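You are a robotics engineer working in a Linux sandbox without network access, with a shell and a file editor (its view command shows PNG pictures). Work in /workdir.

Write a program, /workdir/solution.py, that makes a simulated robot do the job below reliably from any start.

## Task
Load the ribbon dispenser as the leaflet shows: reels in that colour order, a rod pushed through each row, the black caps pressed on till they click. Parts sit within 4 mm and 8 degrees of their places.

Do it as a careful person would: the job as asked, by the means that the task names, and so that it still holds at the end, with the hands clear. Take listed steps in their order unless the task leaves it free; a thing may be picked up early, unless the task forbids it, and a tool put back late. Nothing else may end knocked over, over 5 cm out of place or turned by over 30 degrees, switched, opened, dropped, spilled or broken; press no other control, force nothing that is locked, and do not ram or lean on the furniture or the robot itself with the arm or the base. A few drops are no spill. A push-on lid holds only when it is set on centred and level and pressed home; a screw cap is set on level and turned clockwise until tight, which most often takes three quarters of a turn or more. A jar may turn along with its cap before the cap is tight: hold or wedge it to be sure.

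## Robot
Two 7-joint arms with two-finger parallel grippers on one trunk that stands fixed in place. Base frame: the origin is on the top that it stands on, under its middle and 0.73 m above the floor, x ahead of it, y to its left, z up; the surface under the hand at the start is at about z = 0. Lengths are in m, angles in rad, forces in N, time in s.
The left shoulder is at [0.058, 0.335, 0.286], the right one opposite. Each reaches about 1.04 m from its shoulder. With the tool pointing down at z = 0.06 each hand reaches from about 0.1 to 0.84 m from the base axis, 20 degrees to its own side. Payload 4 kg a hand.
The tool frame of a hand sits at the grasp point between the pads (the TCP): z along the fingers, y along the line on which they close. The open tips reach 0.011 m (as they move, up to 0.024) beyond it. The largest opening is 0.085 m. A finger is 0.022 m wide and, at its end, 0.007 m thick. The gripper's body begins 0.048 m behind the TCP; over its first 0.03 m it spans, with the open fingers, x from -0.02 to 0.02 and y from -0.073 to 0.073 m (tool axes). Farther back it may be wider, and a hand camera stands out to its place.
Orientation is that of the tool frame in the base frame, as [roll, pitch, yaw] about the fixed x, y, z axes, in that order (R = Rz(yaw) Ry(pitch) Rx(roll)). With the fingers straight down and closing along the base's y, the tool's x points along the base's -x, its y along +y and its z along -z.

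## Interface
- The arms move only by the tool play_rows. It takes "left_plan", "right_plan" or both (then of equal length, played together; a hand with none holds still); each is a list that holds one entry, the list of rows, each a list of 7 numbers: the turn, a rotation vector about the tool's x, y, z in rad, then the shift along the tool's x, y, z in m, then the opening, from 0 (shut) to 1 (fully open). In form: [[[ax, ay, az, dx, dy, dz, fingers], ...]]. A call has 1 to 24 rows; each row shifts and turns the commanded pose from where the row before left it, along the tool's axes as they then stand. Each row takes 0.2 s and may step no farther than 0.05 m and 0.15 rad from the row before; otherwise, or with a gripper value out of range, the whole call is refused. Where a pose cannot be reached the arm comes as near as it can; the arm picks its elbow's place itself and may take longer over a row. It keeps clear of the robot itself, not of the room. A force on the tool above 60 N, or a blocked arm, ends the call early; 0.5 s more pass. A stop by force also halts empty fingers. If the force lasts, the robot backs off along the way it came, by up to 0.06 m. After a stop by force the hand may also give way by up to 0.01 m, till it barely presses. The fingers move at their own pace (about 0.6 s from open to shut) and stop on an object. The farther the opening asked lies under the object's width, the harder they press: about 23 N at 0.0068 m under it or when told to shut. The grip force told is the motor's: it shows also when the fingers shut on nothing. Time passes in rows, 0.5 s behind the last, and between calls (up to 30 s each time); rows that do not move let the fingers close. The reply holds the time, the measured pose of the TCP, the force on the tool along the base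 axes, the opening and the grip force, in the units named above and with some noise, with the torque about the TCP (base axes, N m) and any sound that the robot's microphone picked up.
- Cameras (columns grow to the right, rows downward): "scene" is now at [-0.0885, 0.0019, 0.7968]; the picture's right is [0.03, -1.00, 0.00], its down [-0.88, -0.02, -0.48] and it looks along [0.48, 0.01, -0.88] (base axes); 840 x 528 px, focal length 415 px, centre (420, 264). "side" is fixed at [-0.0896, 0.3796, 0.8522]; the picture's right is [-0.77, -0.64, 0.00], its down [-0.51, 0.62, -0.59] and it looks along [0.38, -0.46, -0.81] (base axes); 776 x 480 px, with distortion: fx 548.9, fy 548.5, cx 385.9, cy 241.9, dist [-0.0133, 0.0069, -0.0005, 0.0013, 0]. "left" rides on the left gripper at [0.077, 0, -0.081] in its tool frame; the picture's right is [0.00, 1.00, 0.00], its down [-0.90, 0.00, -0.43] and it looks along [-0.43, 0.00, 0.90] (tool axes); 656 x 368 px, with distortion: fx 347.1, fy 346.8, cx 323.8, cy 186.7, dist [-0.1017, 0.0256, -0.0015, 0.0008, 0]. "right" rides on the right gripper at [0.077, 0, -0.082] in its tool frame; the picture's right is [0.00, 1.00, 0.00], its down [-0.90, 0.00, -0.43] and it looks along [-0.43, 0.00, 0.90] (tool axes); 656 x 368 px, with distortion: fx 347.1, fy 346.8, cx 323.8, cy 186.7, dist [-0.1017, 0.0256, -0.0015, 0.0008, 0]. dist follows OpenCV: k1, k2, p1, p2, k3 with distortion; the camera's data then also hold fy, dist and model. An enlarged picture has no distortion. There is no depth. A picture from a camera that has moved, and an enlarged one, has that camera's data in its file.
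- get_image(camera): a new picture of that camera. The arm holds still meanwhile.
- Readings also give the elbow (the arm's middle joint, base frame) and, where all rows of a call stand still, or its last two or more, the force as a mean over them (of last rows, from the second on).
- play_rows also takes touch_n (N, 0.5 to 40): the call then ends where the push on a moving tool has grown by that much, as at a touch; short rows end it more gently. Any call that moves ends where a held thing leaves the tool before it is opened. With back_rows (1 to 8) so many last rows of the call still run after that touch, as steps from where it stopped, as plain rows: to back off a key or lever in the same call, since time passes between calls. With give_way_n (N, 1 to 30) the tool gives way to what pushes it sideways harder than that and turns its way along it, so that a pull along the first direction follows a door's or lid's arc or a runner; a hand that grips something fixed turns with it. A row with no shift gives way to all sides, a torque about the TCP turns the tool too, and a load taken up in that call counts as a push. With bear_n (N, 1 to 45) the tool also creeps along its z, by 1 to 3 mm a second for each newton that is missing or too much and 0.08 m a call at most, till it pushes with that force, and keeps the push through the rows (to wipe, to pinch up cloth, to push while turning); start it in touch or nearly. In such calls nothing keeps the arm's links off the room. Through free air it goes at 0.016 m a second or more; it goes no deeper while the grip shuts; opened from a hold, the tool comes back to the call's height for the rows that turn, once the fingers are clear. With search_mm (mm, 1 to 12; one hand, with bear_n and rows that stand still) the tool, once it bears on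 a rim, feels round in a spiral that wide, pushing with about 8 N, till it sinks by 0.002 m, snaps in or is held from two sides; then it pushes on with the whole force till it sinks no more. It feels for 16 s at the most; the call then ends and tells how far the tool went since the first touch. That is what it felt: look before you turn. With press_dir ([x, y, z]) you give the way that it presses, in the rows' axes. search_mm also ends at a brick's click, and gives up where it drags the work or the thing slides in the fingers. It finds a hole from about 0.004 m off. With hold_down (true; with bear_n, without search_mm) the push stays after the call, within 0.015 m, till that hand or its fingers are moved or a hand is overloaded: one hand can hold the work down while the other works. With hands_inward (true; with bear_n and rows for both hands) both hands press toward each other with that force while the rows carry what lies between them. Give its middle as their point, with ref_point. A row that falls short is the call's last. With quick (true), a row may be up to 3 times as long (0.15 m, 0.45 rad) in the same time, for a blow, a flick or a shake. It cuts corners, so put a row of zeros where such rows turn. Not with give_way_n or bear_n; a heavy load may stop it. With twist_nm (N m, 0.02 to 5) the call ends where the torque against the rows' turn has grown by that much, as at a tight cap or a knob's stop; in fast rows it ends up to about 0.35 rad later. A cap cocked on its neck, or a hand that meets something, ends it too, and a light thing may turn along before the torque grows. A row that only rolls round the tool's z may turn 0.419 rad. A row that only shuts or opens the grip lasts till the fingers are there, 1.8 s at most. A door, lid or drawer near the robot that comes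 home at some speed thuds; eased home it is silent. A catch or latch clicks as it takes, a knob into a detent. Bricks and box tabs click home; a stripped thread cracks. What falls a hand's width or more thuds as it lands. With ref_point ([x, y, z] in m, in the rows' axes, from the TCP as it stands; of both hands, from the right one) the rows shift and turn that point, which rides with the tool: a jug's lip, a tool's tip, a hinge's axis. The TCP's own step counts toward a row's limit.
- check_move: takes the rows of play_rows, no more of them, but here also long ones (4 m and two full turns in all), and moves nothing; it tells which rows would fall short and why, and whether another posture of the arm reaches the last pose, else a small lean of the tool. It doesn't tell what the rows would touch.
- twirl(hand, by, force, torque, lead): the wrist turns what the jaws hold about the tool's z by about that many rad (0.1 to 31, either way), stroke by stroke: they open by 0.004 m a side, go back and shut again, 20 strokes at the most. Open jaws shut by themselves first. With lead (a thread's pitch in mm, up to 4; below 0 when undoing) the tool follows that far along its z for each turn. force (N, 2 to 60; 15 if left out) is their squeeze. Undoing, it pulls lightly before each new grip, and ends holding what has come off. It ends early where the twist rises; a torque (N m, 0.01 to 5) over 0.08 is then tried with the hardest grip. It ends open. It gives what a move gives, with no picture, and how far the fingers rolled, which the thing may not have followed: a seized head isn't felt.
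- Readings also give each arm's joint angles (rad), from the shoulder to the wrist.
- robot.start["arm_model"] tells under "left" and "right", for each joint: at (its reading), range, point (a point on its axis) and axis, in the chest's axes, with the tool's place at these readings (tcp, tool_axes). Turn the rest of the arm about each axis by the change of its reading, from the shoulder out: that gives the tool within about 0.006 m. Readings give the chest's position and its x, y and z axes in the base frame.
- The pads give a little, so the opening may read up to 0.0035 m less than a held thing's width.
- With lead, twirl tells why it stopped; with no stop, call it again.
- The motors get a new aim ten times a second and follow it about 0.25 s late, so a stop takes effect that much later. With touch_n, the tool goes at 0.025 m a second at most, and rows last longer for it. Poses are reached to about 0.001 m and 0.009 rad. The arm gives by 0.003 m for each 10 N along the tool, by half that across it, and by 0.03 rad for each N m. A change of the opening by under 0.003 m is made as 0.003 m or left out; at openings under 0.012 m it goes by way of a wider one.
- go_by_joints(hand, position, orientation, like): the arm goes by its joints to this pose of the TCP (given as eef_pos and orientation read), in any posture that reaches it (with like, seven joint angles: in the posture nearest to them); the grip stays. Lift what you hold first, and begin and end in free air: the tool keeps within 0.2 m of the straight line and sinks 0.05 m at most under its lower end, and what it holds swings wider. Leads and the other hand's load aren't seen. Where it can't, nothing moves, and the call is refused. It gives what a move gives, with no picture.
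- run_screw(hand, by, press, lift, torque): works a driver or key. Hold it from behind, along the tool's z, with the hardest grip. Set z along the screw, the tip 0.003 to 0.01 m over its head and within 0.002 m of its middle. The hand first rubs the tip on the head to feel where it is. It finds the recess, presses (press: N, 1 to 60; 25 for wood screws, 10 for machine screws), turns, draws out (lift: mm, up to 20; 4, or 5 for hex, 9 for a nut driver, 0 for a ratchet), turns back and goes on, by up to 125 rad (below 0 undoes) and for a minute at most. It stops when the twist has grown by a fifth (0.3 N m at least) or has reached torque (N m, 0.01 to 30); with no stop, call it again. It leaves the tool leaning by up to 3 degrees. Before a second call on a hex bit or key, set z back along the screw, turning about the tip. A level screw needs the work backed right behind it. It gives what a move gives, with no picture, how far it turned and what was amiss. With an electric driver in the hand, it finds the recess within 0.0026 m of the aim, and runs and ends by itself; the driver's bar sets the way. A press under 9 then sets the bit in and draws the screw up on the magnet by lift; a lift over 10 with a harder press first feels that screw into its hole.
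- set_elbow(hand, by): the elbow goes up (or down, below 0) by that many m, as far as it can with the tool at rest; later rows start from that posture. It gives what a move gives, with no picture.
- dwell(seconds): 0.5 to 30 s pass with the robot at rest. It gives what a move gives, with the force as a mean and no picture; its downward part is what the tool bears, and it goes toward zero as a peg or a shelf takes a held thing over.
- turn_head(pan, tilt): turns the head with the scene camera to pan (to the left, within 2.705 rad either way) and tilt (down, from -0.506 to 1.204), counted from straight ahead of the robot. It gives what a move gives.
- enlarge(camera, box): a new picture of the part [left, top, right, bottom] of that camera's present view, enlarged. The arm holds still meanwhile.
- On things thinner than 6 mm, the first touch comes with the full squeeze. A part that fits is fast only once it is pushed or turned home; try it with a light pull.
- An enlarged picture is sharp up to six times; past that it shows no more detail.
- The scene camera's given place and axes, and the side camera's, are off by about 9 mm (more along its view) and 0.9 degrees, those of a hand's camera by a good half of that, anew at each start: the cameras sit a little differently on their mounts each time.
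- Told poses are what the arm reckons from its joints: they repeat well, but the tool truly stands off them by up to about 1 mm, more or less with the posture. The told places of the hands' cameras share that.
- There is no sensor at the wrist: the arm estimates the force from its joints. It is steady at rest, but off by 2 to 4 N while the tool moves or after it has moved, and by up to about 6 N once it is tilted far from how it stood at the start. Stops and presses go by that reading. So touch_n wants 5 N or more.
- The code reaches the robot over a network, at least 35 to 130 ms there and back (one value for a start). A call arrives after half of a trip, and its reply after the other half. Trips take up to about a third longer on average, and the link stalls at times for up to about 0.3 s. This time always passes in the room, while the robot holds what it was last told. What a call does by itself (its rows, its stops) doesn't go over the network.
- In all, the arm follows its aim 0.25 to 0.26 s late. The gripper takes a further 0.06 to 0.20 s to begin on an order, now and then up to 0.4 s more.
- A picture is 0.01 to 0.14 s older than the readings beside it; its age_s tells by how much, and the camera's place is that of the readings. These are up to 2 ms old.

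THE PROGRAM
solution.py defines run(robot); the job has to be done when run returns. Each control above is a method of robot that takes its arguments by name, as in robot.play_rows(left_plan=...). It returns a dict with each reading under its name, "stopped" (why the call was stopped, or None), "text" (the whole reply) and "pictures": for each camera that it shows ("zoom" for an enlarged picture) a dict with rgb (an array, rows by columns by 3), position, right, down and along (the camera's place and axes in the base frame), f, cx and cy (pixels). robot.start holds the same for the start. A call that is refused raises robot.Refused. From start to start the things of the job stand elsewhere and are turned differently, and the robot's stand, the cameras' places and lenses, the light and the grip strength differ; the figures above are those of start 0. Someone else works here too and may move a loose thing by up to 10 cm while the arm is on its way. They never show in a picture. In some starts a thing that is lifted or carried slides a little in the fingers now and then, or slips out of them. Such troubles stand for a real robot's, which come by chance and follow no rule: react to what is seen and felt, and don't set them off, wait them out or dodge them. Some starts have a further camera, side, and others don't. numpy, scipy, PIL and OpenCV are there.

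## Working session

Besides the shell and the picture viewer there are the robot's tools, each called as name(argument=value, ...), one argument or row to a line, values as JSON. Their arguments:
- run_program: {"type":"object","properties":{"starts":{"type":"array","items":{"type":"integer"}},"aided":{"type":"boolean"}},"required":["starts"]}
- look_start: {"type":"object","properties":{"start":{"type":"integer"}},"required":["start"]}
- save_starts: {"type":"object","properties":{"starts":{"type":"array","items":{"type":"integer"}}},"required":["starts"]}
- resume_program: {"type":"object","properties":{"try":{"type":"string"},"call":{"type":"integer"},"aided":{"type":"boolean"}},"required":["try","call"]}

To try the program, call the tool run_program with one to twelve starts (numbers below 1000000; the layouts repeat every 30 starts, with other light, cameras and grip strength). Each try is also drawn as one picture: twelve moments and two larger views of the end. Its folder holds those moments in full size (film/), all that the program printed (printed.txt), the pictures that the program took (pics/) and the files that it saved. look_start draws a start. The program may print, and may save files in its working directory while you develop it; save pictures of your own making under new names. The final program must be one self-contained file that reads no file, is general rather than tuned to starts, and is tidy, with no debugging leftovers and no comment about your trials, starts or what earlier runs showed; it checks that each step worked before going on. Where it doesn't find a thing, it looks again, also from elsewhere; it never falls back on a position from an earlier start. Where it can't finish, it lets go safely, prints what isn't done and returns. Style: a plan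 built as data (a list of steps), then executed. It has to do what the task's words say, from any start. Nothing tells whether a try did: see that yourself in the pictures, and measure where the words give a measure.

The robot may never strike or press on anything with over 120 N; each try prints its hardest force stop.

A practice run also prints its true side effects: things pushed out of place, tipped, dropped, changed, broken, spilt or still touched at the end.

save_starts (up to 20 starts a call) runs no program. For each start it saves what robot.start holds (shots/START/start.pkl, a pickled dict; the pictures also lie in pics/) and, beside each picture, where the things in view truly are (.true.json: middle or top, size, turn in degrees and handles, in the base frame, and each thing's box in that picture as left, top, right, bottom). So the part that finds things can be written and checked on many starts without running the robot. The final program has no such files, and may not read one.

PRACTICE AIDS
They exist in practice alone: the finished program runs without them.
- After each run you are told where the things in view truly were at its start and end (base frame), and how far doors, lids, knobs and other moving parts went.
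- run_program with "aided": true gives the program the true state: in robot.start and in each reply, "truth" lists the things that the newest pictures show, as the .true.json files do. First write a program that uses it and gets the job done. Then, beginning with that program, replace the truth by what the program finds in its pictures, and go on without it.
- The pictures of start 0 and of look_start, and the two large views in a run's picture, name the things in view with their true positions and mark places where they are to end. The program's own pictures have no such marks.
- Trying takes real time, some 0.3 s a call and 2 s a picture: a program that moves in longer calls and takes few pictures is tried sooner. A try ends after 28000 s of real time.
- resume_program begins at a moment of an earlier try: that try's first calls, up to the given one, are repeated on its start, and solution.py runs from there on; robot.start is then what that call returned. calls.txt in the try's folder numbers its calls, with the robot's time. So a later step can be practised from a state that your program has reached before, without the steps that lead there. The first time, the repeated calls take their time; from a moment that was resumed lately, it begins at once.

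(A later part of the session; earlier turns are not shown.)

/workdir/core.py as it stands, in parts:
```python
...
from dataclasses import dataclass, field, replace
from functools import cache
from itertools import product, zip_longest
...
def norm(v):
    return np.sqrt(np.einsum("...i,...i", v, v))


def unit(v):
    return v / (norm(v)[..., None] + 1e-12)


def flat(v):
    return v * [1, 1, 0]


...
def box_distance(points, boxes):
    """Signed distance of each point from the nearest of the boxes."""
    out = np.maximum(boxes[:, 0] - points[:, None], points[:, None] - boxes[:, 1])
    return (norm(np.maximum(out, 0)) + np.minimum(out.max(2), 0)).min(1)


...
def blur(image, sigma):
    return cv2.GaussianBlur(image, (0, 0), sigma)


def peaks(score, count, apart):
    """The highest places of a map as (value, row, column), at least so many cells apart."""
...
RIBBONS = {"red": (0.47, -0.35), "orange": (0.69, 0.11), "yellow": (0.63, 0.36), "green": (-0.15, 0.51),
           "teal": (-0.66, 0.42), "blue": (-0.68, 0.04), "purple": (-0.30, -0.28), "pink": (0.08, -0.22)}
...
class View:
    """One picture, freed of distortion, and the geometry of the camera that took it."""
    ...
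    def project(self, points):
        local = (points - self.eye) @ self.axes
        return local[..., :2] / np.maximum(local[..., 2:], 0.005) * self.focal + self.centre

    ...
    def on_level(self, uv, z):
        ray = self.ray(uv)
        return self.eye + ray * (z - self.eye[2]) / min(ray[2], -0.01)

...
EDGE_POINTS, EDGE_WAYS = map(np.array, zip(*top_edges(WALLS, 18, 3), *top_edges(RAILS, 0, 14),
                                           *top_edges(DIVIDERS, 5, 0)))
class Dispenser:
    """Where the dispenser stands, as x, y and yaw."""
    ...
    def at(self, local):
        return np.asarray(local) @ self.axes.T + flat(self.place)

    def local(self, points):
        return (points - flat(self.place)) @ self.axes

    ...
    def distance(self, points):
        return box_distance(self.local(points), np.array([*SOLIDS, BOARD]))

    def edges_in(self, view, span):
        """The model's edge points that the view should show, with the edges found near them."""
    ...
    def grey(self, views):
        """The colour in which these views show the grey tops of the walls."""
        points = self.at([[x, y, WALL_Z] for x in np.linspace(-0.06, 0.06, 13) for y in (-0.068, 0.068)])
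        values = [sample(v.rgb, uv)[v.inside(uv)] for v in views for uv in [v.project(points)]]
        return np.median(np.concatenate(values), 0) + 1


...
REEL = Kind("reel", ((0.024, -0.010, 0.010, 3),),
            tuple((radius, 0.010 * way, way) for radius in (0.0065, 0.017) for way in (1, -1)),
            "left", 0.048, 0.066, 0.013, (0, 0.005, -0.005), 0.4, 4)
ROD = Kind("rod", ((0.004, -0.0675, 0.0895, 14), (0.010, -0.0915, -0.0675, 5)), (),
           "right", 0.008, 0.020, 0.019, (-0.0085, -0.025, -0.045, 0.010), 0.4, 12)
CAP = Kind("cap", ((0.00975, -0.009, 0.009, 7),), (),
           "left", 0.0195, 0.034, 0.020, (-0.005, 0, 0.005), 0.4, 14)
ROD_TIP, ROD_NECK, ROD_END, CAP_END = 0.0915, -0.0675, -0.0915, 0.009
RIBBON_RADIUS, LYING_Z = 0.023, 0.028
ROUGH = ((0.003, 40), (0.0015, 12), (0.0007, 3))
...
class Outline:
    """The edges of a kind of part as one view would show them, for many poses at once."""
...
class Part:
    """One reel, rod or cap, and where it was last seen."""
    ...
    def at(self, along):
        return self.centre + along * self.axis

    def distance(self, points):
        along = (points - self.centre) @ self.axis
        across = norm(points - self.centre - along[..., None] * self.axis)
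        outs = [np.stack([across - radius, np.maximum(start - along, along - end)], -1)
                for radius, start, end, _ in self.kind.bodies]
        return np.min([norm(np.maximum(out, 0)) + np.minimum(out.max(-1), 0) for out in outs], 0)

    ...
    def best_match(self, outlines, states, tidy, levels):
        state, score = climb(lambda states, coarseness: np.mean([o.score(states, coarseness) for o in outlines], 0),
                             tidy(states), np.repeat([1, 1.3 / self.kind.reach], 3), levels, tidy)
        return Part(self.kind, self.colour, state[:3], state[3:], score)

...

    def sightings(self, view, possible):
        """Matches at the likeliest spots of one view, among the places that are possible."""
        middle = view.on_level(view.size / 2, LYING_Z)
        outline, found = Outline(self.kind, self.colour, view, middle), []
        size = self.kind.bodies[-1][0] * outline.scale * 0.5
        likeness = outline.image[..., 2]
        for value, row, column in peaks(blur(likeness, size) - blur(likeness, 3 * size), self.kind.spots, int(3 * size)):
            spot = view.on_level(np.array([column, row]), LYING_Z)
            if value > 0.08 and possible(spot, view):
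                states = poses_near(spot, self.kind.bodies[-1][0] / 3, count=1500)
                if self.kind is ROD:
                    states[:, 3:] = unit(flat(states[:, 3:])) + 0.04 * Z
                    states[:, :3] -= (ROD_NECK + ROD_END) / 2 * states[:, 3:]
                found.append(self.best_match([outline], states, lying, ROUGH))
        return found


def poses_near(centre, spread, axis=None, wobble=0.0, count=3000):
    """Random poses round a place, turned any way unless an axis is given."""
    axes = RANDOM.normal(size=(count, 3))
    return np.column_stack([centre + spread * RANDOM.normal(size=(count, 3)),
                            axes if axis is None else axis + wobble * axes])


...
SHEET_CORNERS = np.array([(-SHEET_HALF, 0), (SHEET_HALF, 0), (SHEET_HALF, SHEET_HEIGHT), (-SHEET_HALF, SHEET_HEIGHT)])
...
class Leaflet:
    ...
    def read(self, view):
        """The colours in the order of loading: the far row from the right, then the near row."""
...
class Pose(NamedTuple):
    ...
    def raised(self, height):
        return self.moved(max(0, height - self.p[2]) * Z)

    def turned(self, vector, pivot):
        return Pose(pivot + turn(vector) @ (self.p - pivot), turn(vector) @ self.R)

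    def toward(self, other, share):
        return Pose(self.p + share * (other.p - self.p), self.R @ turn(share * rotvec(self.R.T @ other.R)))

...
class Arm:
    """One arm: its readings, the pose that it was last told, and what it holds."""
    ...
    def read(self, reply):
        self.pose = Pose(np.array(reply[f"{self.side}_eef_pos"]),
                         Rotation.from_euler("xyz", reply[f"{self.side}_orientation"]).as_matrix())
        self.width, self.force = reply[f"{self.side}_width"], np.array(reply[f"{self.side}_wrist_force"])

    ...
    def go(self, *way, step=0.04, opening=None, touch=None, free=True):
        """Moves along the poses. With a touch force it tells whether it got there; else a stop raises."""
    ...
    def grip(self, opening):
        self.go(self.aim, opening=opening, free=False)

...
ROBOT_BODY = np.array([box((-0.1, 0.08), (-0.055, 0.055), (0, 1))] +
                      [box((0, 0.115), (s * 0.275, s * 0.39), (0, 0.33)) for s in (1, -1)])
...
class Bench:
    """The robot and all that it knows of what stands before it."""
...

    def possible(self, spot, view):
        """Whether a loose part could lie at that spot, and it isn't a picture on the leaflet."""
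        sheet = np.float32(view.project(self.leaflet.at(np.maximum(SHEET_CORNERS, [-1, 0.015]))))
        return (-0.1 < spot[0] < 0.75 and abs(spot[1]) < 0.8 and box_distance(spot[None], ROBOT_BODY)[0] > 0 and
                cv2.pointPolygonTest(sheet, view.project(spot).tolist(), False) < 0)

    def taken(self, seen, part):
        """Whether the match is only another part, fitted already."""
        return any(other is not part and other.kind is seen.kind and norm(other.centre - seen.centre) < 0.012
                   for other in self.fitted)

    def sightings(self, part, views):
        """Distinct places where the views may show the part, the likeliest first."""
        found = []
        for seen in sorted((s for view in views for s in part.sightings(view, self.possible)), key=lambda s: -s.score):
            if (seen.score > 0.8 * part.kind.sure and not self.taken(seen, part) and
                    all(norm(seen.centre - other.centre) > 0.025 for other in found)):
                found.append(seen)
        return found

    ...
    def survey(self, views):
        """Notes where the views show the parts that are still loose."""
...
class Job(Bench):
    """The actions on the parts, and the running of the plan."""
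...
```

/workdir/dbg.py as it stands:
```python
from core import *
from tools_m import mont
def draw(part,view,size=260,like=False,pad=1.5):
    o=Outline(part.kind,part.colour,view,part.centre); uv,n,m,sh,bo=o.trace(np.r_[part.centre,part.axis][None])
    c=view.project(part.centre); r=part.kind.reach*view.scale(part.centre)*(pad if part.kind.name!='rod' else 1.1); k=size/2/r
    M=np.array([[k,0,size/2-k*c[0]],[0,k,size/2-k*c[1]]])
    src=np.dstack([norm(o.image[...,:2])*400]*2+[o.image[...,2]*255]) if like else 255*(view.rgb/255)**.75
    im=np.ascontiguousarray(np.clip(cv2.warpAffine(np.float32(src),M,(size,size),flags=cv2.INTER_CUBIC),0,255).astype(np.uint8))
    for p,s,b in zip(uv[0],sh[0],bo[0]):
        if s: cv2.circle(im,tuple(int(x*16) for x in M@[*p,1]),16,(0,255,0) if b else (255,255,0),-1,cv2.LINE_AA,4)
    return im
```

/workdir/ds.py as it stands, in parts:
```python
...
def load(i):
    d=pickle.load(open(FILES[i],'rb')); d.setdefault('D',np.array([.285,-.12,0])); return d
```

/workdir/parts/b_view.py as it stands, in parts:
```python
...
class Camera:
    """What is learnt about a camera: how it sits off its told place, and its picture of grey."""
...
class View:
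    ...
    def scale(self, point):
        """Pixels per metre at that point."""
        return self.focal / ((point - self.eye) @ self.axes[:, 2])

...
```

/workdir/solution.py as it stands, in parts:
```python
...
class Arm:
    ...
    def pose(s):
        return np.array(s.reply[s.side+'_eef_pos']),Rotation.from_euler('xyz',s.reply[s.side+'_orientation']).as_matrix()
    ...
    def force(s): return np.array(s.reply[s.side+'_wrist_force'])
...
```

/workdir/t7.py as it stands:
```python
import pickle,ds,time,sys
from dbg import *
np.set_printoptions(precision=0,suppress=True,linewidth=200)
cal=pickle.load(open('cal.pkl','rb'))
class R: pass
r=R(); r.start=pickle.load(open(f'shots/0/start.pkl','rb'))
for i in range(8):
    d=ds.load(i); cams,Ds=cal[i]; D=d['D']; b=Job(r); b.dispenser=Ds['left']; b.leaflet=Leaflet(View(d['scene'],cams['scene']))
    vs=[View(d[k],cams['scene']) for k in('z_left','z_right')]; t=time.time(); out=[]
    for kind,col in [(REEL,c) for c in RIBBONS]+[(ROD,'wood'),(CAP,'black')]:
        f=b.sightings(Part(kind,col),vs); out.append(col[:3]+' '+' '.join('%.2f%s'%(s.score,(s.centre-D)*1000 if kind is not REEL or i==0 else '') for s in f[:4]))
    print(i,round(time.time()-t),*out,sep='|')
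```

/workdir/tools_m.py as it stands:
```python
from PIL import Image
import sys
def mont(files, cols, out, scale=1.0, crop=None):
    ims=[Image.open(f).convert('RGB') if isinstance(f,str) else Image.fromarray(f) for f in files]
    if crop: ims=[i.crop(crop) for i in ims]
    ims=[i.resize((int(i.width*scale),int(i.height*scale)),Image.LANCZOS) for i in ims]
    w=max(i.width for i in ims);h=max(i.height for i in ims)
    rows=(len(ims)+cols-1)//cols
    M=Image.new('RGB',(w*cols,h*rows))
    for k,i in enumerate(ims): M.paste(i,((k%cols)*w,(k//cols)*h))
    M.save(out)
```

```bash
cd /workdir; python3 - <<'E'
s=open('parts/d_parts.py').read()
a=s.index("    def sightings("); b=s.index("def poses_near")
s=s[:a]+'''    def sightings(self, view, odds):
        """Matches at the likeliest spots of one view, weighed by the odds that it lies there."""
        outline, found = Outline(self.kind, self.colour, view, view.on_level(view.size / 2, LYING_Z)), []
        size, likeness = self.kind.bodies[-1][0] * outline.scale / 2, outline.image[..., 2]
        spots = [(value * odds(spot, view) ** 3, *spot)
                 for value, row, column in peaks(blur(likeness, size) - blur(likeness, 3 * size), 50, int(3 * size))
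                 for spot in [view.on_level(np.array([column, row]), LYING_Z)] if value > 0.08]
        for value, *spot in sorted(spots, reverse=True)[:self.kind.spots]:
            if value > 0:
                states = poses_near(np.array(spot), self.kind.bodies[-1][0] / 2, count=1500)
                if self.kind is ROD:
                    states[:, 3:] = unit(flat(states[:, 3:])) + 0.04 * Z
                    states[:, :3] -= (ROD_NECK + ROD_END) / 2 * states[:, 3:]
                seen = self.best_match([outline], states, lying, ROUGH)
                found.append(replace(seen, score=seen.score * odds(seen.centre, view)))
        return found


'''+s[b:]
open('parts/d_parts.py','w').write(s)
s=open('parts/g_bench.py').read()
a=s.index("    def possible("); b=s.index("    def taken(")
s=s[:a]+'''    def odds(self, part, spot, view):
        """Nil off the table and on the leaflet's pictures; lower where something else is known to be."""
        sheet = np.float32(view.project(self.leaflet.at(np.maximum(SHEET_CORNERS, [-1, 0.015]))))
        if (not -0.1 < spot[0] < 0.75 or abs(spot[1]) > 0.8 or box_distance(spot[None], ROBOT_BODY)[0] < 0 or
                cv2.pointPolygonTest(sheet, view.project(spot).tolist(), False) > 0):
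            return 0
        others = [other for other in self.parts if other.colour != part.colour and other.centre is not None]
        crowded = (abs(self.dispenser.local(spot)[:2]) < 0.085).all() or any(o.distance(spot) < 0.022 for o in others)
        return 0.75 if crowded else 1

'''+s[b:]
s=s.replace('''        found = []
        for seen in sorted((s for view in views for s in part.sightings(view, self.possible)), key=lambda s: -s.score):
            if (seen.score > 0.8 * part.kind.sure and''','''        matches, found = [seen for view in views for seen in part.sightings(view, partial(self.odds, part))], []
        for seen in sorted(matches, key=lambda seen: -seen.score):
            if (seen.score > 0.7 * part.kind.sure and''')
open('parts/g_bench.py','w').write(s)
s=open('parts/a_base.py').read()
s=s.replace("import cache","import cache, partial")
open('parts/a_base.py','w').write(s)
s=open('t7.py').read()
s=s.replace("    for kind,col in [(REEL,c) for c in RIBBONS]+[(ROD,'wood'),(CAP,'black')]:","    b.parts=[Part(REEL,c) for c in RIBBONS]; b.survey(vs)\n    for kind,col in [(ROD,'wood'),(CAP,'black')]:")
open('t7.py','w').write(s)
E
python3 mk.py; python3 t7.py
cat > harness.py <<'E'


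# ======== development harness ========
import pickle, time as _time, traceback
np.set_printoptions(precision=1, suppress=True, linewidth=200)
LOG = open('log.txt', 'w'); RECORDS = []; _print = print
CONFIG = __CONFIG__
def log(*a): LOG.write(' '.join(map(str, a)) + '\n'); LOG.flush()
def print(*a): log('PRINT', *a); _print(*a)
class Spy:
    def __init__(s, robot): s.r = robot; s.start = robot.start; s.Refused = robot.Refused; s.n = 0; s.t = 0; s.truth = []; s.drop = None
    def __getattr__(s, name):
        def call(**kw):
            s.n += 1
            r = getattr(s.r, name)(**kw); s.t = r.get('time', s.t)
            for k, p in (r.get('pictures') or {}).items(): p['n'] = (s.n, k); p['truth'] = r.get('truth', [])
            if r.get('heard') or (r.get('stopped') and 'touch_n' not in kw): log('   call', s.n, 'heard', r.get('heard'), 'stopped', r.get('stopped'))
            return r
        return call
_vinit = View.__init__
def _init(s, picture, camera): _vinit(s, picture, camera); s.n = picture.get('n'); s.truth = picture.get('truth', [])
View.__init__ = _init
def true_error(seen, views):
    key = {'rod': 'rod', 'cap': 'cap', 'reel': seen.colour + ' ribbon'}[seen.kind.name]
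    T = [t for v in views for t in v.truth if key in t['name']]
    if not T: return None, ''
    t = min(T, key=lambda t: norm(seen.centre - t['centre']))
    return t, 'err %s true yaw %s tilt %s' % ((seen.centre - t['centre']) * 1000, t.get('yaw'), t.get('tilt'))
_match = Part.match
def match(s, views, states, *a):
    import sys
    seen = _match(s, views, states, *a); t, e = true_error(seen, views); who = sys._getframe(1).f_code.co_name
    log('   %s %s %s score %.2f at %s axis %s %s' % (who, [v.n[0] for v in views], seen, seen.score, seen.centre * 1000, np.round(seen.axis, 2).tolist(), e))
    RECORDS.append(dict(who=who, kind=s.kind.name, colour=s.colour, views=[(v.n, v.camera.mount.copy(), v.camera.grey.copy()) for v in views], seen=(seen.centre, seen.axis, seen.score), truth=t, guess=states.mean(0), poses={k: tuple(a.pose) for k, a in JOB.arms.items()}, place=JOB.dispenser.place.copy()))
    return seen
Part.match = match
_fit = Dispenser.fit
def fit(s, views, *a):
    r = _fit(s, views, *a); T = [t for v in views for t in v.truth if 'dispenser' in t['name']]
    log('   fit', [v.n[0] for v in views], views[0].camera.name, '%.2f' % r, s.place * 1000, T and (T[0]['centre'], T[0]['yaw']) or ''); return r
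Dispenser.fit = fit
_feel = Arm.feel
def feel(s, goal, *a):
    n = SPY.n; r = _feel(s, goal, *a); log('   feel', s.side, n + 1, 'calls', SPY.n - n, r, (s.pose.p - goal.p) * 1000, 'F', s.force, 'w %.1f' % (s.width * 1000)); return r
Arm.feel = feel
_sight = Bench.sightings
def sightings(s, part, views):
    r = _sight(s, part, views); log('   sightings', [v.n[0] for v in views], part, *['%.2f%s' % (x.score, np.round(x.centre * 1000).astype(int)) for x in r[:4]]); return r
Bench.sightings = sightings
_perform = Job.perform
def perform(s, step):
    global STEP
    STEP = step; log('STEP', step, 'try', step.tries + 1, 'call', SPY.n, 't', SPY.t, 'real %.0f cpu %.0f' % (_time.time() - T0, _time.process_time())); _perform(s, step)
Job.perform = perform
_squeeze = Job.squeeze
def squeeze(s, shift):
    r = _squeeze(s, shift); L, R = s.arms['left'], s.arms['right']; log('   squeeze %.0f' % (shift * 1000), r, L.force[1], R.force[1], 'gap %.1f' % ((L.pose.p - R.pose.p)[1] * 1000)); return r
Job.squeeze = squeeze
_travel = Bench.travel
def travel(s, arm, goal, opening=None):
    key = '%s %s' % (STEP.part.colour, STEP.row) if STEP else None
    if arm.part and key in DROPS:
        share, spin = DROPS.pop(key); mid = arm.aim.raised(0.11).toward(goal.raised(0.11), share); mid = mid.turned(np.array(spin, float), mid.p)
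        arm.go(arm.aim.raised(0.11), mid); log('   DROP', key)
        SPY.play_rows(**{arm.side + '_plan': [[[0] * 6 + [(arm.part.kind.width + 0.012) / 0.085]]]}); arm.grip(0)
    _travel(s, arm, goal, opening)
Bench.travel = travel
_jinit = Job.__init__
def jinit(s, robot):
    global JOB
    JOB = s; _jinit(s, robot)
Job.__init__ = jinit
_run = run
def run(robot):
    global SPY, T0, STEP, DROPS
    SPY = Spy(robot); T0 = _time.time(); STEP = None
    DROPS = dict(CONFIG.get('drops', {}))
    if CONFIG.get('random'):
        g = np.random.default_rng(int(abs(robot.start['left_eef_pos'][0] * 1e4 + robot.start['pictures']['scene']['rgb'].sum() % 1000)))
        keys = [c + ' far' for c in ('yellow', 'orange', 'red', 'pink')] + [c + ' near' for c in ('purple', 'blue', 'teal', 'green')]
        n = CONFIG['random']
        for k in [*g.choice(keys, n[0], False), *g.choice(['wood far', 'wood near'], n[1], False), *g.choice(['black far', 'black near'], n[2], False)]:
            DROPS[str(k)] = (g.uniform(0.1, 1), g.normal(size=3) * CONFIG.get('spin', 0.15))
        log('DROPS', DROPS)
    try: _run(SPY)
    except Exception: print(traceback.format_exc()[-900:])
    log('END calls', SPY.n, 't', SPY.t, 'real %.0f' % (_time.time() - T0))
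    pickle.dump(RECORDS, open('records.pkl', 'wb'))
E
cat > mk.py <<'E'
import glob,sys
def source():
    return ''.join(open(f).read() for f in sorted(glob.glob('/workdir/parts/*.py')))
if __name__=='__main__':
    open('/workdir/core.py','w').write(source())
    if len(sys.argv)>1:
        open('/workdir/solution.py','w').write(source()+('' if sys.argv[1]=='final' else open('/workdir/harness.py').read().replace('__CONFIG__',sys.argv[1])))
E
python3 mk.py '{}'
```

```text
0|9|woo 0.71[ -87. -213.   36.] 0.71[-126. -216.   29.] 0.52[ -82. -177.   27.] 0.51[-127. -174.   33.]|bla 0.47[-124. -301.   19.] 0.45[ -87. -293.   31.] 0.44[-115.  123.   20.] 0.44[-47. -51.  21.]
1|9|woo 0.73[ -82. -218.   23.] 0.72[-124. -218.   24.] 0.53[ -84. -173.   30.] 0.50[-127. -168.   35.]|bla 0.49[-119.  177.   39.] 0.47[-121.  105.   34.] 0.47[ 46. 287.  43.] 0.45[ 44. -47.  39.]
2|9|woo 0.73[ -85. -216.   30.] 0.73[-125. -218.   25.] 0.52[-126. -176.   31.] 0.51[ -84. -174.   31.]|bla 0.52[-115.  178.   23.] 0.45[ -85. -304.   26.] 0.44[-117.  123.   26.] 0.44[ 47. 289.  37.]
3|9|woo 0.74[ -82. -215.   30.] 0.73[-123. -215.   26.] 0.52[ -73. -174.    9.] 0.51[-122. -182.   23.]|bla 0.52[-116.  122.   20.] 0.48[-123.  173.   37.] 0.48[ -90. -288.   48.] 0.47[-139. -259.   29.]
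4|9|woo 0.73[-130. -216.   31.] 0.69[ -88. -213.   33.] 0.52[-128. -173.   31.] 0.50[-70. 235.  26.]|bla 0.46[-115.  181.   24.] 0.46[-131. -295.   29.] 0.45[-148. -253.   42.] 0.45[-122.  172.   46.]
5|9|woo 0.74[-125. -217.   23.] 0.74[ -83. -217.   23.] 0.54[ -84. -175.   27.] 0.54[-129. -173.   35.]|bla 0.49[ 47. 290.  37.] 0.48[-121.  178.   33.] 0.47[-131. -300.   31.] 0.45[-139. -160.   20.]
6|9|woo 0.74[ -85. -213.   27.] 0.73[-127. -213.   26.] 0.54[ -81. -172.   22.] 0.52[-126. -170.   28.]|bla 0.54[-114.  180.   23.] 0.48[ -91. -291.   34.] 0.46[-121.  120.   36.] 0.45[-130. -303.   27.]
7|9|woo 0.73[ -81. -217.   28.] 0.54[-121. -220.   22.] 0.53[ -82. -173.   32.] 0.53[-127. -171.   40.]|bla 0.54[-120.  177.   35.] 0.50[-120.  104.   19.] 0.46[-28. -17.  28.] 0.45[-127. -160.   27.]
```

run_program(
  starts=[1],
  aided=true,
)

```text
start 1: the program ran to its end; ended at 393 s after 255 calls; force stops 0; side effects: rb rod1 is still touched; picture: runs/015_start1/film.png
truly, at the start (base frame, m): green ribbon reel middle [0.292, 0.346, 0.036], turned 0.0 degrees; teal ribbon reel middle [0.387, 0.19, 0.036], turned 0.0 degrees; blue ribbon reel middle [0.292, 0.242, 0.036], turned 0.0 degrees; purple ribbon reel middle [0.387, 0.294, 0.036], turned 0.0 degrees; wooden rod middle [0.253, -0.188, 0.027], turned -157.0 degrees; pink ribbon reel middle [0.292, 0.294, 0.036], turned 0.0 degrees; red ribbon reel middle [0.387, 0.346, 0.036], turned 0.0 degrees; orange ribbon reel middle [0.292, 0.19, 0.036], turned 0.0 degrees; yellow ribbon reel middle [0.387, 0.242, 0.036], turned 0.0 degrees; wooden rod middle [0.211, -0.188, 0.027], turned -157.0 degrees; black end cap middle [0.222, 0.154, 0.022], turned 0.0 degrees; black end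 cap middle [0.222, 0.209, 0.022], turned 0.0 degrees; ribbon dispenser middle [0.335, 0.03, 0.036], turned -90.0 degrees; ribbon leaflet middle [0.599, -0.017, 0.133], turned -86.0 degrees; ribbon work board middle [0.325, 0.03, 0.013], turned -90.0 degrees
truly, at the end (base frame, m): green ribbon reel middle [0.294, 0.078, 0.042], turned -180.0 degrees; teal ribbon reel middle [0.294, 0.046, 0.042], turned 180.0 degrees; blue ribbon reel middle [0.296, 0.014, 0.042], turned -179.0 degrees; purple ribbon reel middle [0.294, -0.017, 0.042], turned 180.0 degrees; wooden rod middle [0.375, 0.025, 0.041], turned 180.0 degrees; pink ribbon reel middle [0.374, 0.078, 0.042], turned 180.0 degrees; red ribbon reel middle [0.374, 0.046, 0.042], turned 180.0 degrees; orange ribbon reel middle [0.376, 0.015, 0.042], turned 0.0 degrees; yellow ribbon reel middle [0.376, -0.017, 0.042], turned 0.0 degrees; wooden rod middle [0.378, -0.145, 0.048], turned -138.0 degrees; black end cap middle [0.222, 0.154, 0.022], turned 0.0 degrees; black end cap middle [0.222, 0.209, 0.022], turned 0.0 degrees; ribbon dispenser middle [0.335, 0.03, 0.036], turned -90.0 degrees; ribbon work board middle [0.325, 0.03, 0.013], turned -90.0 degrees; ribbon leaflet middle [0.599, -0.017, 0.133], turned -86.0 degrees
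orange reel of the far row: the orange reel isn't seen in its pocket
wood rod of the far row: the rod isn't seen home
wood rod of the far row: the wood rod needs a better grip
once more: there is no free spot for the wood rod
once more: there is no free spot for the wood rod
Stopped: there is no free spot for the wood rod
Not done: wood rod of the far row, wood rod of the near row, black cap of the far row, black cap of the near row
```

```bash
cd /workdir; cut -c1-190 runs/015_start1/log.txt
```

```text
   fit [8] scene 0.61 [336.7  20.4   2.9] 
   fit [11, 13, 15, 17, 19] right 0.51 [335.2  31.4  -3.1] ([0.335, 0.03, 0.036], -90.0)
   fit [23, 25, 27, 29, 31] left 0.54 [336.6  30.1  -0.6] ([0.335, 0.03, 0.036], -90.0)
   fit [9] scene 0.82 [336.6  30.1  -0.6] 
   sightings [35, 36] yellow reel 0.68[394 245  27]
   sightings [35, 36] orange reel 0.65[296 192  28] 0.34[394 245  26]
   sightings [35, 36] red reel 0.81[391 348  31]
   sightings [35, 36] pink reel 0.70[293 294  36] 0.41[387 345  38]
   sightings [35, 36] purple reel 0.63[388 295  35]
   sightings [35, 36] blue reel 0.67[287 239  45]
   sightings [35, 36] teal reel 0.72[392 192  29] 0.33[269  18   8] 0.33[253  40  43]
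   sightings [35, 36] green reel 0.71[298 350  24]
   sightings [35, 36] wood rod 0.75[ 258 -190   15] 0.73[ 212 -189   22] 0.55[ 256 -152   23] 0.51[ 211 -140   28]
   sightings [35, 36] black cap 0.49[218 205  32] 0.47[222 154  23] 0.45[296  14  49] 0.40[377 213  44]
STEP yellow reel of the far row try 1 call 36 t 58.7 real 34 cpu 12
   inspect [38, 40] yellow reel score 0.59 at [389.2 242.8  32.6] axis [0.0, -1.0, 0.07] err [ 2.2  0.8 -3.4] true yaw 0.0 tilt 90
   feel left 43 calls 1 True [-0.6  0.5 -0. ] F [ 1.  -0.1 -1. ] w 66.4
   fit [46] scene 0.82 [336.6  30.1  -0.9] ([0.335, 0.03, 0.036], -90.0)
   check_hold [48] yellow reel score 0.62 at [376.7 -17.3  99.3] axis [0.0, -1.0, -0.03] err [ 0.7  0.7 -1.7] true yaw -44.0 tilt 86
   feel left 50 calls 1 True [-0.6 -0.1  0.9] F [-0.3  3.4  3.5] w 47.5
   shows_done [53] yellow reel score 0.45 at [377.3 -17.6  41. ] axis [0.01, 1.0, -0.05] err [ 1.3  0.4 -1. ] true yaw 0.0 tilt 90
STEP orange reel of the far row try 1 call 53 t 94.6 real 49 cpu 14
   inspect [55, 57] orange reel score 0.61 at [293.7 190.3  32.9] axis [0.04, 1.0, -0.04] err [ 1.7  0.3 -3.1] true yaw 0.0 tilt 90
   feel left 60 calls 1 True [ 0.1 -0.4 -0.3] F [ 0.6 -1.5 -0.9] w 66.4
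   fit [63] scene 0.78 [336.6  30.   -1.3] ([0.335, 0.03, 0.036], -90.0)
   check_hold [65] orange reel score 0.58 at [377.6  15.4  96.5] axis [0.0, 1.0, 0.03] err [ 0.6  1.4 -3.5] true yaw -29.0 tilt 88
   feel left 67 calls 1 True [-0.1  0.6  0.2] F [-0.4  2.1  0.5] w 48.1
   shows_done [70] orange reel score 0.56 at [375.   13.7  41.6] axis [-0.01, 0.99, 0.14] err [ 1.   0.7 -0.4] true yaw -180.0 tilt 90
PRINT orange reel of the far row: the orange reel isn't seen in its pocket
   fit [74] scene 0.83 [336.6  29.6  -0.7] 
STEP orange reel of the far row try 2 call 74 t 124.9 real 65 cpu 15
   inspect [76, 78] orange reel score 0.63 at [375.7  13.8  38.5] axis [0.01, 1.0, -0.0] err [ 1.7  0.8 -3.5] true yaw -180.0 tilt 90
STEP red reel of the far row try 1 call 78 t 132.5 real 68 cpu 16
   inspect [80, 82] red reel score 0.62 at [388.8 346.4  33.2] axis [-0.03, -1.0, 0.03] err [ 1.8  0.4 -2.8] true yaw 0.0 tilt 90
   feel left 85 calls 1 True [ 0.  -0.2 -0.4] F [ 0.7  0.1 -1.6] w 66.4
   fit [88] scene 0.80 [336.6  29.6  -1.2] ([0.335, 0.029, 0.036], -90.0)
   check_hold [90] red reel score 0.52 at [376.4  45.5  95.9] axis [-0.01, -1.0, -0.03] err [ 0.4  1.5 -3.1] true yaw -19.0 tilt 88
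   feel left 92 calls 3 False [-0.6 -1.4 14.7] F [0.4 1.2 0.1] w 48.1
   check_hold [96] red reel score 0.57 at [377.2  45.3  77.1] axis [0.0, -1.0, 0.01] err [ 0.2  1.3 -2.9] true yaw 4.0 tilt 90
   feel left 98 calls 1 True [-0.2 -0.1 -0.1] F [ 0.3  0.1 -0.5] w 48.1
   shows_done [101] red reel score 0.61 at [375.2  46.1  42.9] axis [-0.02, 1.0, 0.07] err [1.2 1.1 0.9] true yaw -180.0 tilt 90
STEP pink reel of the far row try 1 call 101 t 165.4 real 88 cpu 18
   inspect [103, 105] pink reel score 0.55 at [293.8 294.4  34.2] axis [0.02, 1.0, -0.04] err [ 1.8  0.4 -1.8] true yaw 0.0 tilt 90
   feel left 108 calls 1 True [-0.4  0.3  0.1] F [ 0.8 -0.4 -1.3] w 66.4
   fit [111] scene 0.77 [336.6  29.6  -1.2] ([0.335, 0.029, 0.036], -90.0)
   check_hold [113] pink reel score 0.52 at [377.1  77.8  94.7] axis [0.0, 1.0, 0.01] err [ 0.1  1.8 -3.3] true yaw -138.0 tilt 88
   feel left 115 calls 1 True [ 0.1  0.6 -0.4] F [1.1 2.7 1.2] w 48.1
   shows_done [118] pink reel score 0.48 at [375.8  78.   43. ] axis [0.06, 0.99, 0.08] err [1.8 1.  1. ] true yaw -180.0 tilt 90
STEP purple reel of the near row try 1 call 118 t 190.5 real 102 cpu 19
   inspect [120, 122] purple reel score 0.59 at [388.3 293.7  34.7] axis [-0.02, -1.0, -0.01] err [ 1.3 -0.3 -1.3] true yaw 0.0 tilt 90
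   feel left 125 calls 1 True [0.3 0.  0.1] F [ 0.8  0.7 -1.1] w 66.4
   fit [128] scene 0.73 [336.6  29.6  -1.2] ([0.335, 0.029, 0.036], -90.0)
   check_hold [130] purple reel score 0.47 at [297.8 -19.3  99.5] axis [0.0, -1.0, -0.03] err [ 0.8 -1.3  1.5] true yaw 6.0 tilt 90
   feel left 132 calls 1 True [-0.1 -0.6  4.6] F [-0.5 -0.2 -0.4] w 48.1
   shows_done [135] purple reel score 0.47 at [295.5 -18.   41. ] axis [0.02, 1.0, -0.05] err [ 1.5  0.  -1. ] true yaw -179.0 tilt 90
STEP blue reel of the near row try 1 call 135 t 216.4 real 116 cpu 21
   inspect [137, 139] blue reel score 0.59 at [293.1 242.3  34.8] axis [0.05, -1.0, 0.04] err [ 1.1  0.3 -1.2] true yaw 0.0 tilt 90
   feel left 142 calls 1 True [-0.6  0.5 -0.5] F [-0.3  0.  -1.2] w 66.4
   fit [145] scene 0.75 [336.7  29.5  -1.6] ([0.335, 0.029, 0.036], -90.0)
   check_hold [147] blue reel score 0.51 at [297.5  15.6  94.5] axis [0.0, -1.0, -0.04] err [ 0.5  2.6 -3.5] true yaw -132.0 tilt 88
   feel left 149 calls 5 True [0.2 1.  0.8] F [1.1 3.4 1.9] w 48.3
   shows_done [156] blue reel score 0.62 at [296.6  13.2  43. ] axis [0.0, 1.0, 0.03] err [0.6 0.2 1. ] true yaw 180.0 tilt 90
STEP teal reel of the near row try 1 call 156 t 246.3 real 134 cpu 22
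   inspect [158, 160] teal reel score 0.58 at [388.4 190.9  31.6] axis [0.02, -1.0, 0.07] err [ 1.4  0.9 -4.4] true yaw 0.0 tilt 90
   feel left 163 calls 1 True [-0.1  0.2 -0.2] F [ 1.4 -1.  -1. ] w 65.9
   fit [166] scene 0.76 [336.7  29.5  -1.3] ([0.335, 0.029, 0.036], -90.0)
   check_hold [168] teal reel score 0.52 at [297.7  45.7  98.1] axis [-0.01, -1.0, -0.06] err [ 0.7  1.7 -2.9] true yaw -41.0 tilt 86
   feel left 170 calls 3 True [-0.2  0.9  0. ] F [0.4 3.4 0.8] w 48.1
   shows_done [175] teal reel score 0.56 at [295.5  44.3  43. ] axis [-0.01, 1.0, 0.03] err [ 1.5 -0.7  1. ] true yaw 180.0 tilt 90
STEP green reel of the near row try 1 call 175 t 272.9 real 149 cpu 23
   inspect [177, 179] green reel score 0.61 at [293.5 347.1  34.5] axis [-0.03, -1.0, -0.01] err [ 1.5  1.1 -1.5] true yaw 0.0 tilt 90
   feel left 182 calls 1 True [-0.4 -0.2  0.3] F [ 0.6  0.1 -0.4] w 66.4
   fit [185] scene 0.70 [336.7  29.5  -1.5] ([0.335, 0.029, 0.036], -90.0)
   check_hold [187] green reel score 0.58 at [297.   76.2  95.9] axis [-0.0, -1.0, 0.03] err [ 1.   1.2 -2.1] true yaw 151.0 tilt 91
   feel left 189 calls 1 True [-0.3  0.5  0. ] F [-0.3  2.1 -0.1] w 48.1
   shows_done [192] green reel score 0.63 at [296.3  79.8  41.5] axis [-0.02, 0.99, 0.12] err [ 1.3  2.8 -0.5] true yaw -180.0 tilt 90
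   fit [195] scene 0.68 [336.7  29.5  -1.1] 
   shows_done [196] yellow reel score 0.68 at [376.5 -18.5  43. ] axis [0.01, 1.0, -0.01] err [ 0.5 -0.5  1. ] true yaw 0.0 tilt 90
   shows_done [196] orange reel score 0.65 at [374.2  13.8  43. ] axis [-0.01, 1.0, 0.02] err [0.2 0.8 1. ] true yaw 180.0 tilt 90
   shows_done [196] red reel score 0.73 at [374.3  45.3  43. ] axis [-0.01, 1.0, 0.01] err [0.3 0.3 1. ] true yaw -180.0 tilt 90
   shows_done [196] pink reel score 0.73 at [374.7  76.9  42.7] axis [-0.01, 1.0, 0.01] err [ 0.7 -0.1  0.7] true yaw 180.0 tilt 90
   shows_done [196] purple reel score 0.68 at [293.9 -19.1  41.2] axis [0.03, 1.0, -0.07] err [-0.1 -1.1 -0.8] true yaw -179.0 tilt 90
   shows_done [196] blue reel score 0.80 at [295.3  13.2  43. ] axis [0.02, 1.0, -0.01] err [-0.7  0.2  1. ] true yaw 180.0 tilt 90
   shows_done [196] teal reel score 0.76 at [294.6  45.3  42.9] axis [-0.0, 1.0, 0.02] err [0.6 0.3 0.9] true yaw 180.0 tilt 90
   shows_done [196] green reel score 0.82 at [295.1  77.   43. ] axis [-0.01, 1.0, 0.02] err [0.1 0.  1. ] true yaw -180.0 tilt 90
STEP wood rod of the far row try 1 call 196 t 302.8 real 168 cpu 26
   inspect [198, 200] wood rod score 0.74 at [ 252.8 -183.9   26.8] axis [0.01, 1.0, 0.05] err [-0.2  4.1  0.8] true yaw -170.0 tilt 87
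   feel right 203 calls 1 True [-0.7  0.3 -0.6] F [-1.5 -0.3  0. ] w 20.0
   fit [206] scene 0.69 [336.6  29.5  -0.6] ([0.335, 0.029, 0.036], -90.0)
   check_hold [208, 209] wood rod score 0.50 at [ 376.1 -151.6   41.9] axis [-0.0, 1.0, -0.0] err [ 0.1  0.4 -0.1] true yaw 179.0 tilt 90
   feel right 211 calls 1 True [-0.  -0.1  0.7] F [-0.4 -1.   0. ] w 7.6
   feel right 215 calls 1 True [ 0.5 -0.3  0.7] F [-0.2 -0.9  1. ] w 0.0
   feel right 216 calls 3 True [-1.1 -3.   0. ] F [-1.7 -6.6  2.6] w 0.0
   shows_done [220] wood rod score 0.24 at [375.   24.6  42.9] axis [-0.05, 1.0, 0.07] err [-0.  -0.4  1.9] true yaw -180.0 tilt 90
PRINT wood rod of the far row: the rod isn't seen home
   fit [224] scene 0.65 [336.8  30.3   3.6] 
STEP wood rod of the far row try 2 call 224 t 348.9 real 198 cpu 28
   inspect [226, 228] wood rod score 0.25 at [411.1  27.   28. ] axis [-0.01, 0.99, -0.14] err [ 36.1   2.  -13. ] true yaw -180.0 tilt 90
   sightings [228] wood rod 0.54[ 208 -190   23] 0.45[ 213 -139   36] 0.31[447 111  29] 0.30[301 -59  30]
   inspect [230, 232] wood rod score 0.74 at [ 210.6 -183.1   26.4] axis [0.01, 1.0, 0.03] err [-0.4  4.9  0.4] true yaw -170.0 tilt 87
   feel right 235 calls 1 True [-0.5  0.5  0. ] F [-0.8 -0.1  0.4] w 20.0
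   fit [238] scene 0.66 [336.7  30.3   3.5] ([0.335, 0.03, 0.036], -90.0)
   check_hold [240, 241] wood rod score 0.48 at [ 377.9 -151.7   43.8] axis [0.0, 0.99, 0.12] err [ 0.9 -1.7 -0.2] true yaw -157.0 tilt 83
   feel right 243 calls 3 False [ -0.4 -73.9   0.3] F [1.1 0.4 0.7] w 7.6
   check_hold [247, 248] wood rod score 0.51 at [ 378.1 -147.6   44.6] axis [-0.0, 0.97, 0.25] err [ 0.1 -1.6  0.6] true yaw -132.0 tilt 75
   feel right 250 calls 3 False [  0.7 -70.2   0.5] F [0.  0.2 0.7] w 7.6
   check_hold [254, 255] wood rod score 0.45 at [ 378.3 -144.8   48.4] axis [-0.0, 0.98, 0.22] err [0.3 0.2 0.4] true yaw -138.0 tilt 77
PRINT wood rod of the far row: the wood rod needs a better grip
PRINT once more: there is no free spot for the wood rod
PRINT once more: there is no free spot for the wood rod
PRINT Stopped: there is no free spot for the wood rod
PRINT Not done: wood rod of the far row, wood rod of the near row, black cap of the far row, black cap of the near row
END calls 255 t 392.5 real 235
```

```bash
cd /workdir; cat >> dbg.py <<'E'
import json,pickle,glob
from PIL import Image
def pic(run,n,cam=None):
    f=glob.glob(f'/workdir/runs/{run}/pics/{n:03d}_{cam or "*"}.png')[0]; d=json.load(open(f[:-3]+'json')); d['rgb']=np.array(Image.open(f).convert('RGB')); return d
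KINDS=dict(reel=REEL,rod=ROD,cap=CAP)
def recs(run): return pickle.load(open(f'/workdir/runs/{run}/records.pkl','rb'))
def views_of(run,r): return [View(pic(run,n[0]),Camera(n[1],m,g)) for n,m,g in r['views']]
def seen_of(r): return Part(KINDS[r['kind']],r['colour'],*r['seen'])
np.set_printoptions(precision=1,suppress=True,linewidth=200)
E
ls runs/015_start1/pics | head -30 | tr '\n' ' '; cat runs/015_start1/pics/023_left.json; cat > t8.py <<'E'
from dbg import *
run='015_start1'; R=recs(run); cam=Camera('left',R[0]['views'][0][1]); print(cam.mount*1000)
vs=[View(pic(run,n),cam) for n in (23,25,27,29,31)]; H=Dispenser([.3366,.0301,-.0006]); ims=[]
for v in vs:
    im=cv2.resize(v.rgb.astype(np.uint8),None,fx=1.5,fy=1.5,interpolation=cv2.INTER_CUBIC); ix,uv,n,_=H.edges_in(v,.001); P=v.project(H.at(EDGE_POINTS[ix])); r=((P-uv)*n).sum(1)/v.scale(flat(H.place))
    for p,e in zip(P,r): cv2.circle(im,(int((p[0]*1.5+.25)*16),int((p[1]*1.5+.25)*16)),24,(0,255,0) if abs(e)<.0006 else (255,0,0),-1,cv2.LINE_AA,4)
    ims.append(im[:,200:800])
    h=Dispenser(H.place); print(round(h.fit([v],(.002,.002,.001,.001),.003),2),h.place*1000)
r=R[1]; ims.append(draw(seen_of(r),views_of(run,r)[0],550,pad=1.2))
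mont(ims,3,'v/a.png')
E
python3 t8.py
```

```text
000_left.json 000_left.png 000_right.json 000_right.png 000_scene.json 000_scene.png 000_side.json 000_side.png 009_scene.json 009_scene.png 010_zoom.json 010_zoom.png 011_zoom.json 011_zoom.png 013_right.json 013_right.png 016_right.json 016_right.png 018_right.json 018_right.png 021_right.json 021_right.png 023_right.json 023_right.png 028_left.json 028_left.png 031_left.json 031_left.png 033_left.json 033_left.png [-0.6  0.7 -4.5 -4.4 -2.  -9.9]cat: runs/015_start1/pics/023_left.json: No such file or directory
Traceback (most recent call last):
  File "/workdir/t8.py", line 3, in <module>
    vs=[View(pic(run,n),cam) for n in (23,25,27,29,31)]; H=Dispenser([.3366,.0301,-.0006]); ims=[]
             ~~~^^^^^^^
  File "/workdir/dbg.py", line 15, in pic
    f=glob.glob(f'/workdir/runs/{run}/pics/{n:03d}_{cam or "*"}.png')[0]; d=json.load(open(f[:-3]+'json')); d['rgb']=np.array(Image.open(f).convert('RGB')); return d
      ~~~~~~~~~~~~~~~~~~~~~~~~~~~~~~~~~~~~~~~~~~~~~~~~~~~~~~~~~~~~~~~^^^
IndexError: list index out of range
```

View /workdir/v/a.png

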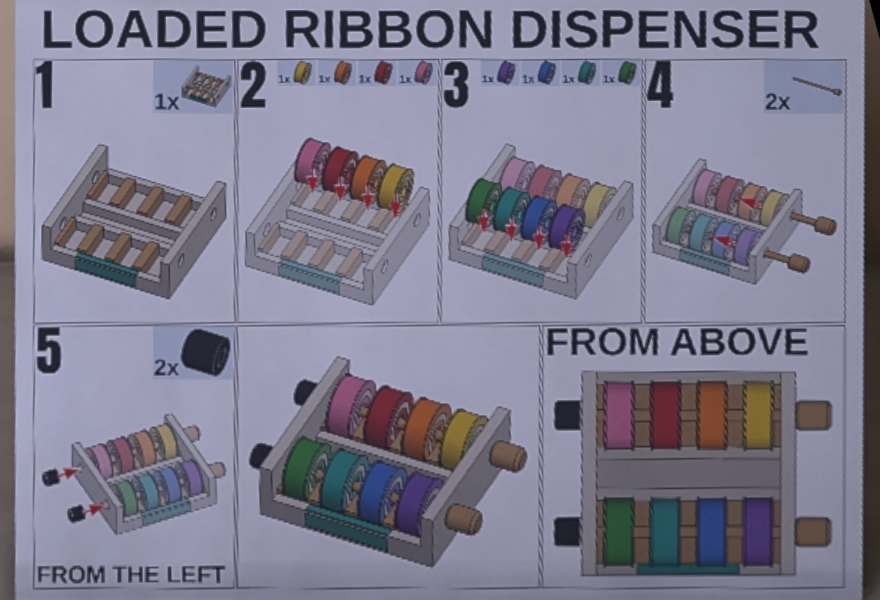

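```bash
cd /workdir; head -16 runs/015_start1/calls.txt | cut -c1-110; python3 - <<'E'
s=open('dbg.py').read()
a=s.index("def pic("); b=s.index("KINDS=")
s=s[:a]+'''from functools import lru_cache
@lru_cache(None)
def callmap(run):
    L=[l.split() for l in open(f'/workdir/runs/{run}/calls.txt') if l.strip()[:1].isdigit()]
    return [0]+[int(l[0].strip('.:')) for l in L if any(k in ' '.join(l) for k in('play_rows','get_image','enlarge','turn_head','go_by_joints'))]
def pic(run,n):
    n=callmap(run)[n]
    f=glob.glob(f'/workdir/runs/{run}/pics/{n:03d}_*.png')[0]; d=json.load(open(f[:-3]+'json')); d['rgb']=np.array(Image.open(f).convert('RGB')); return d
'''+s[b:]
open('dbg.py','w').write(s)
E
python3 t8.py
```

```text
1 0.8 s play_rows
2 4.6 s play_rows
3 9.4 s go_by_joints
4 10.2 s play_rows
5 23.2 s go_by_joints
6 24.4 s turn_head
7 24.4 s get_image
8 25.0 s enlarge
9 25.2 s enlarge
10 28.2 s play_rows
11 28.3 s get_image
12 30.3 s play_rows
13 30.4 s get_image
14 33.6 s play_rows
15 33.7 s get_image
16 35.7 s play_rows
[-0.6  0.7 -4.5 -4.4 -2.  -9.9]Traceback (most recent call last):
  File "/workdir/t8.py", line 3, in <module>
    vs=[View(pic(run,n),cam) for n in (23,25,27,29,31)]; H=Dispenser([.3366,.0301,-.0006]); ims=[]
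             ~~~^^^^^^^
  File "/workdir/dbg.py", line 21, in pic
    f=glob.glob(f'/workdir/runs/{run}/pics/{n:03d}_*.png')[0]; d=json.load(open(f[:-3]+'json')); d['rgb']=np.array(Image.open(f).convert('RGB')); return d
      ~~~~~~~~~~~~~~~~~~~~~~~~~~~~~~~~~~~~~~~~~~~~~~~~~~~~^^^
IndexError: list index out of range
```

```bash
cd /workdir; python3 - <<'E'
s=open('dbg.py').read()
a=s.index("    return [0]+[int("); b=s.index("KINDS=")
s=s[:a]+'''    F=sorted((f for f in glob.glob(f'/workdir/runs/{run}/pics/*.png') if not f.split('/')[-1].startswith('000_')),key=lambda f:int(f.split('/')[-1].split('_')[0]))
    N=[int(l[0]) for l in L if l[3] in('get_image','enlarge')]; assert len(F)>=len(N)-1,(len(F),len(N))
    return dict(zip(N,F))
def pic(run,n):
    f=callmap(run)[n]; d=json.load(open(f[:-3]+'json')); d['rgb']=np.array(Image.open(f).convert('RGB')); return d
'''+s[b:]
open('dbg.py','w').write(s)
E
python3 t8.py; cat runs/015_start1/pics/028_left.json
```

```text
[-0.6  0.7 -4.5 -4.4 -2.  -9.9]
0.68 [336.5  30.4  -1.4]
0.61 [336.6  30.1  -1. ]
0.59 [336.6  28.5  -0.2]
0.66 [336.1  30.1  -2.4]
0.66 [336.8  30.1  -0.5]
{"position": [0.3361, -0.0445, 0.2438], "right": [-1.0, 0.0046, 0.0023], "down": [0.0052, 0.9025, 0.4307], "along": [-0.0001, 0.4307, -0.9025], "f": 347.1, "cx": 323.8, "cy": 186.7, "fy": 346.8, "dist": [-0.1017, 0.0256, -0.0015, 0.0008, 0], "model": "radial", "age_s": 0.112}
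```

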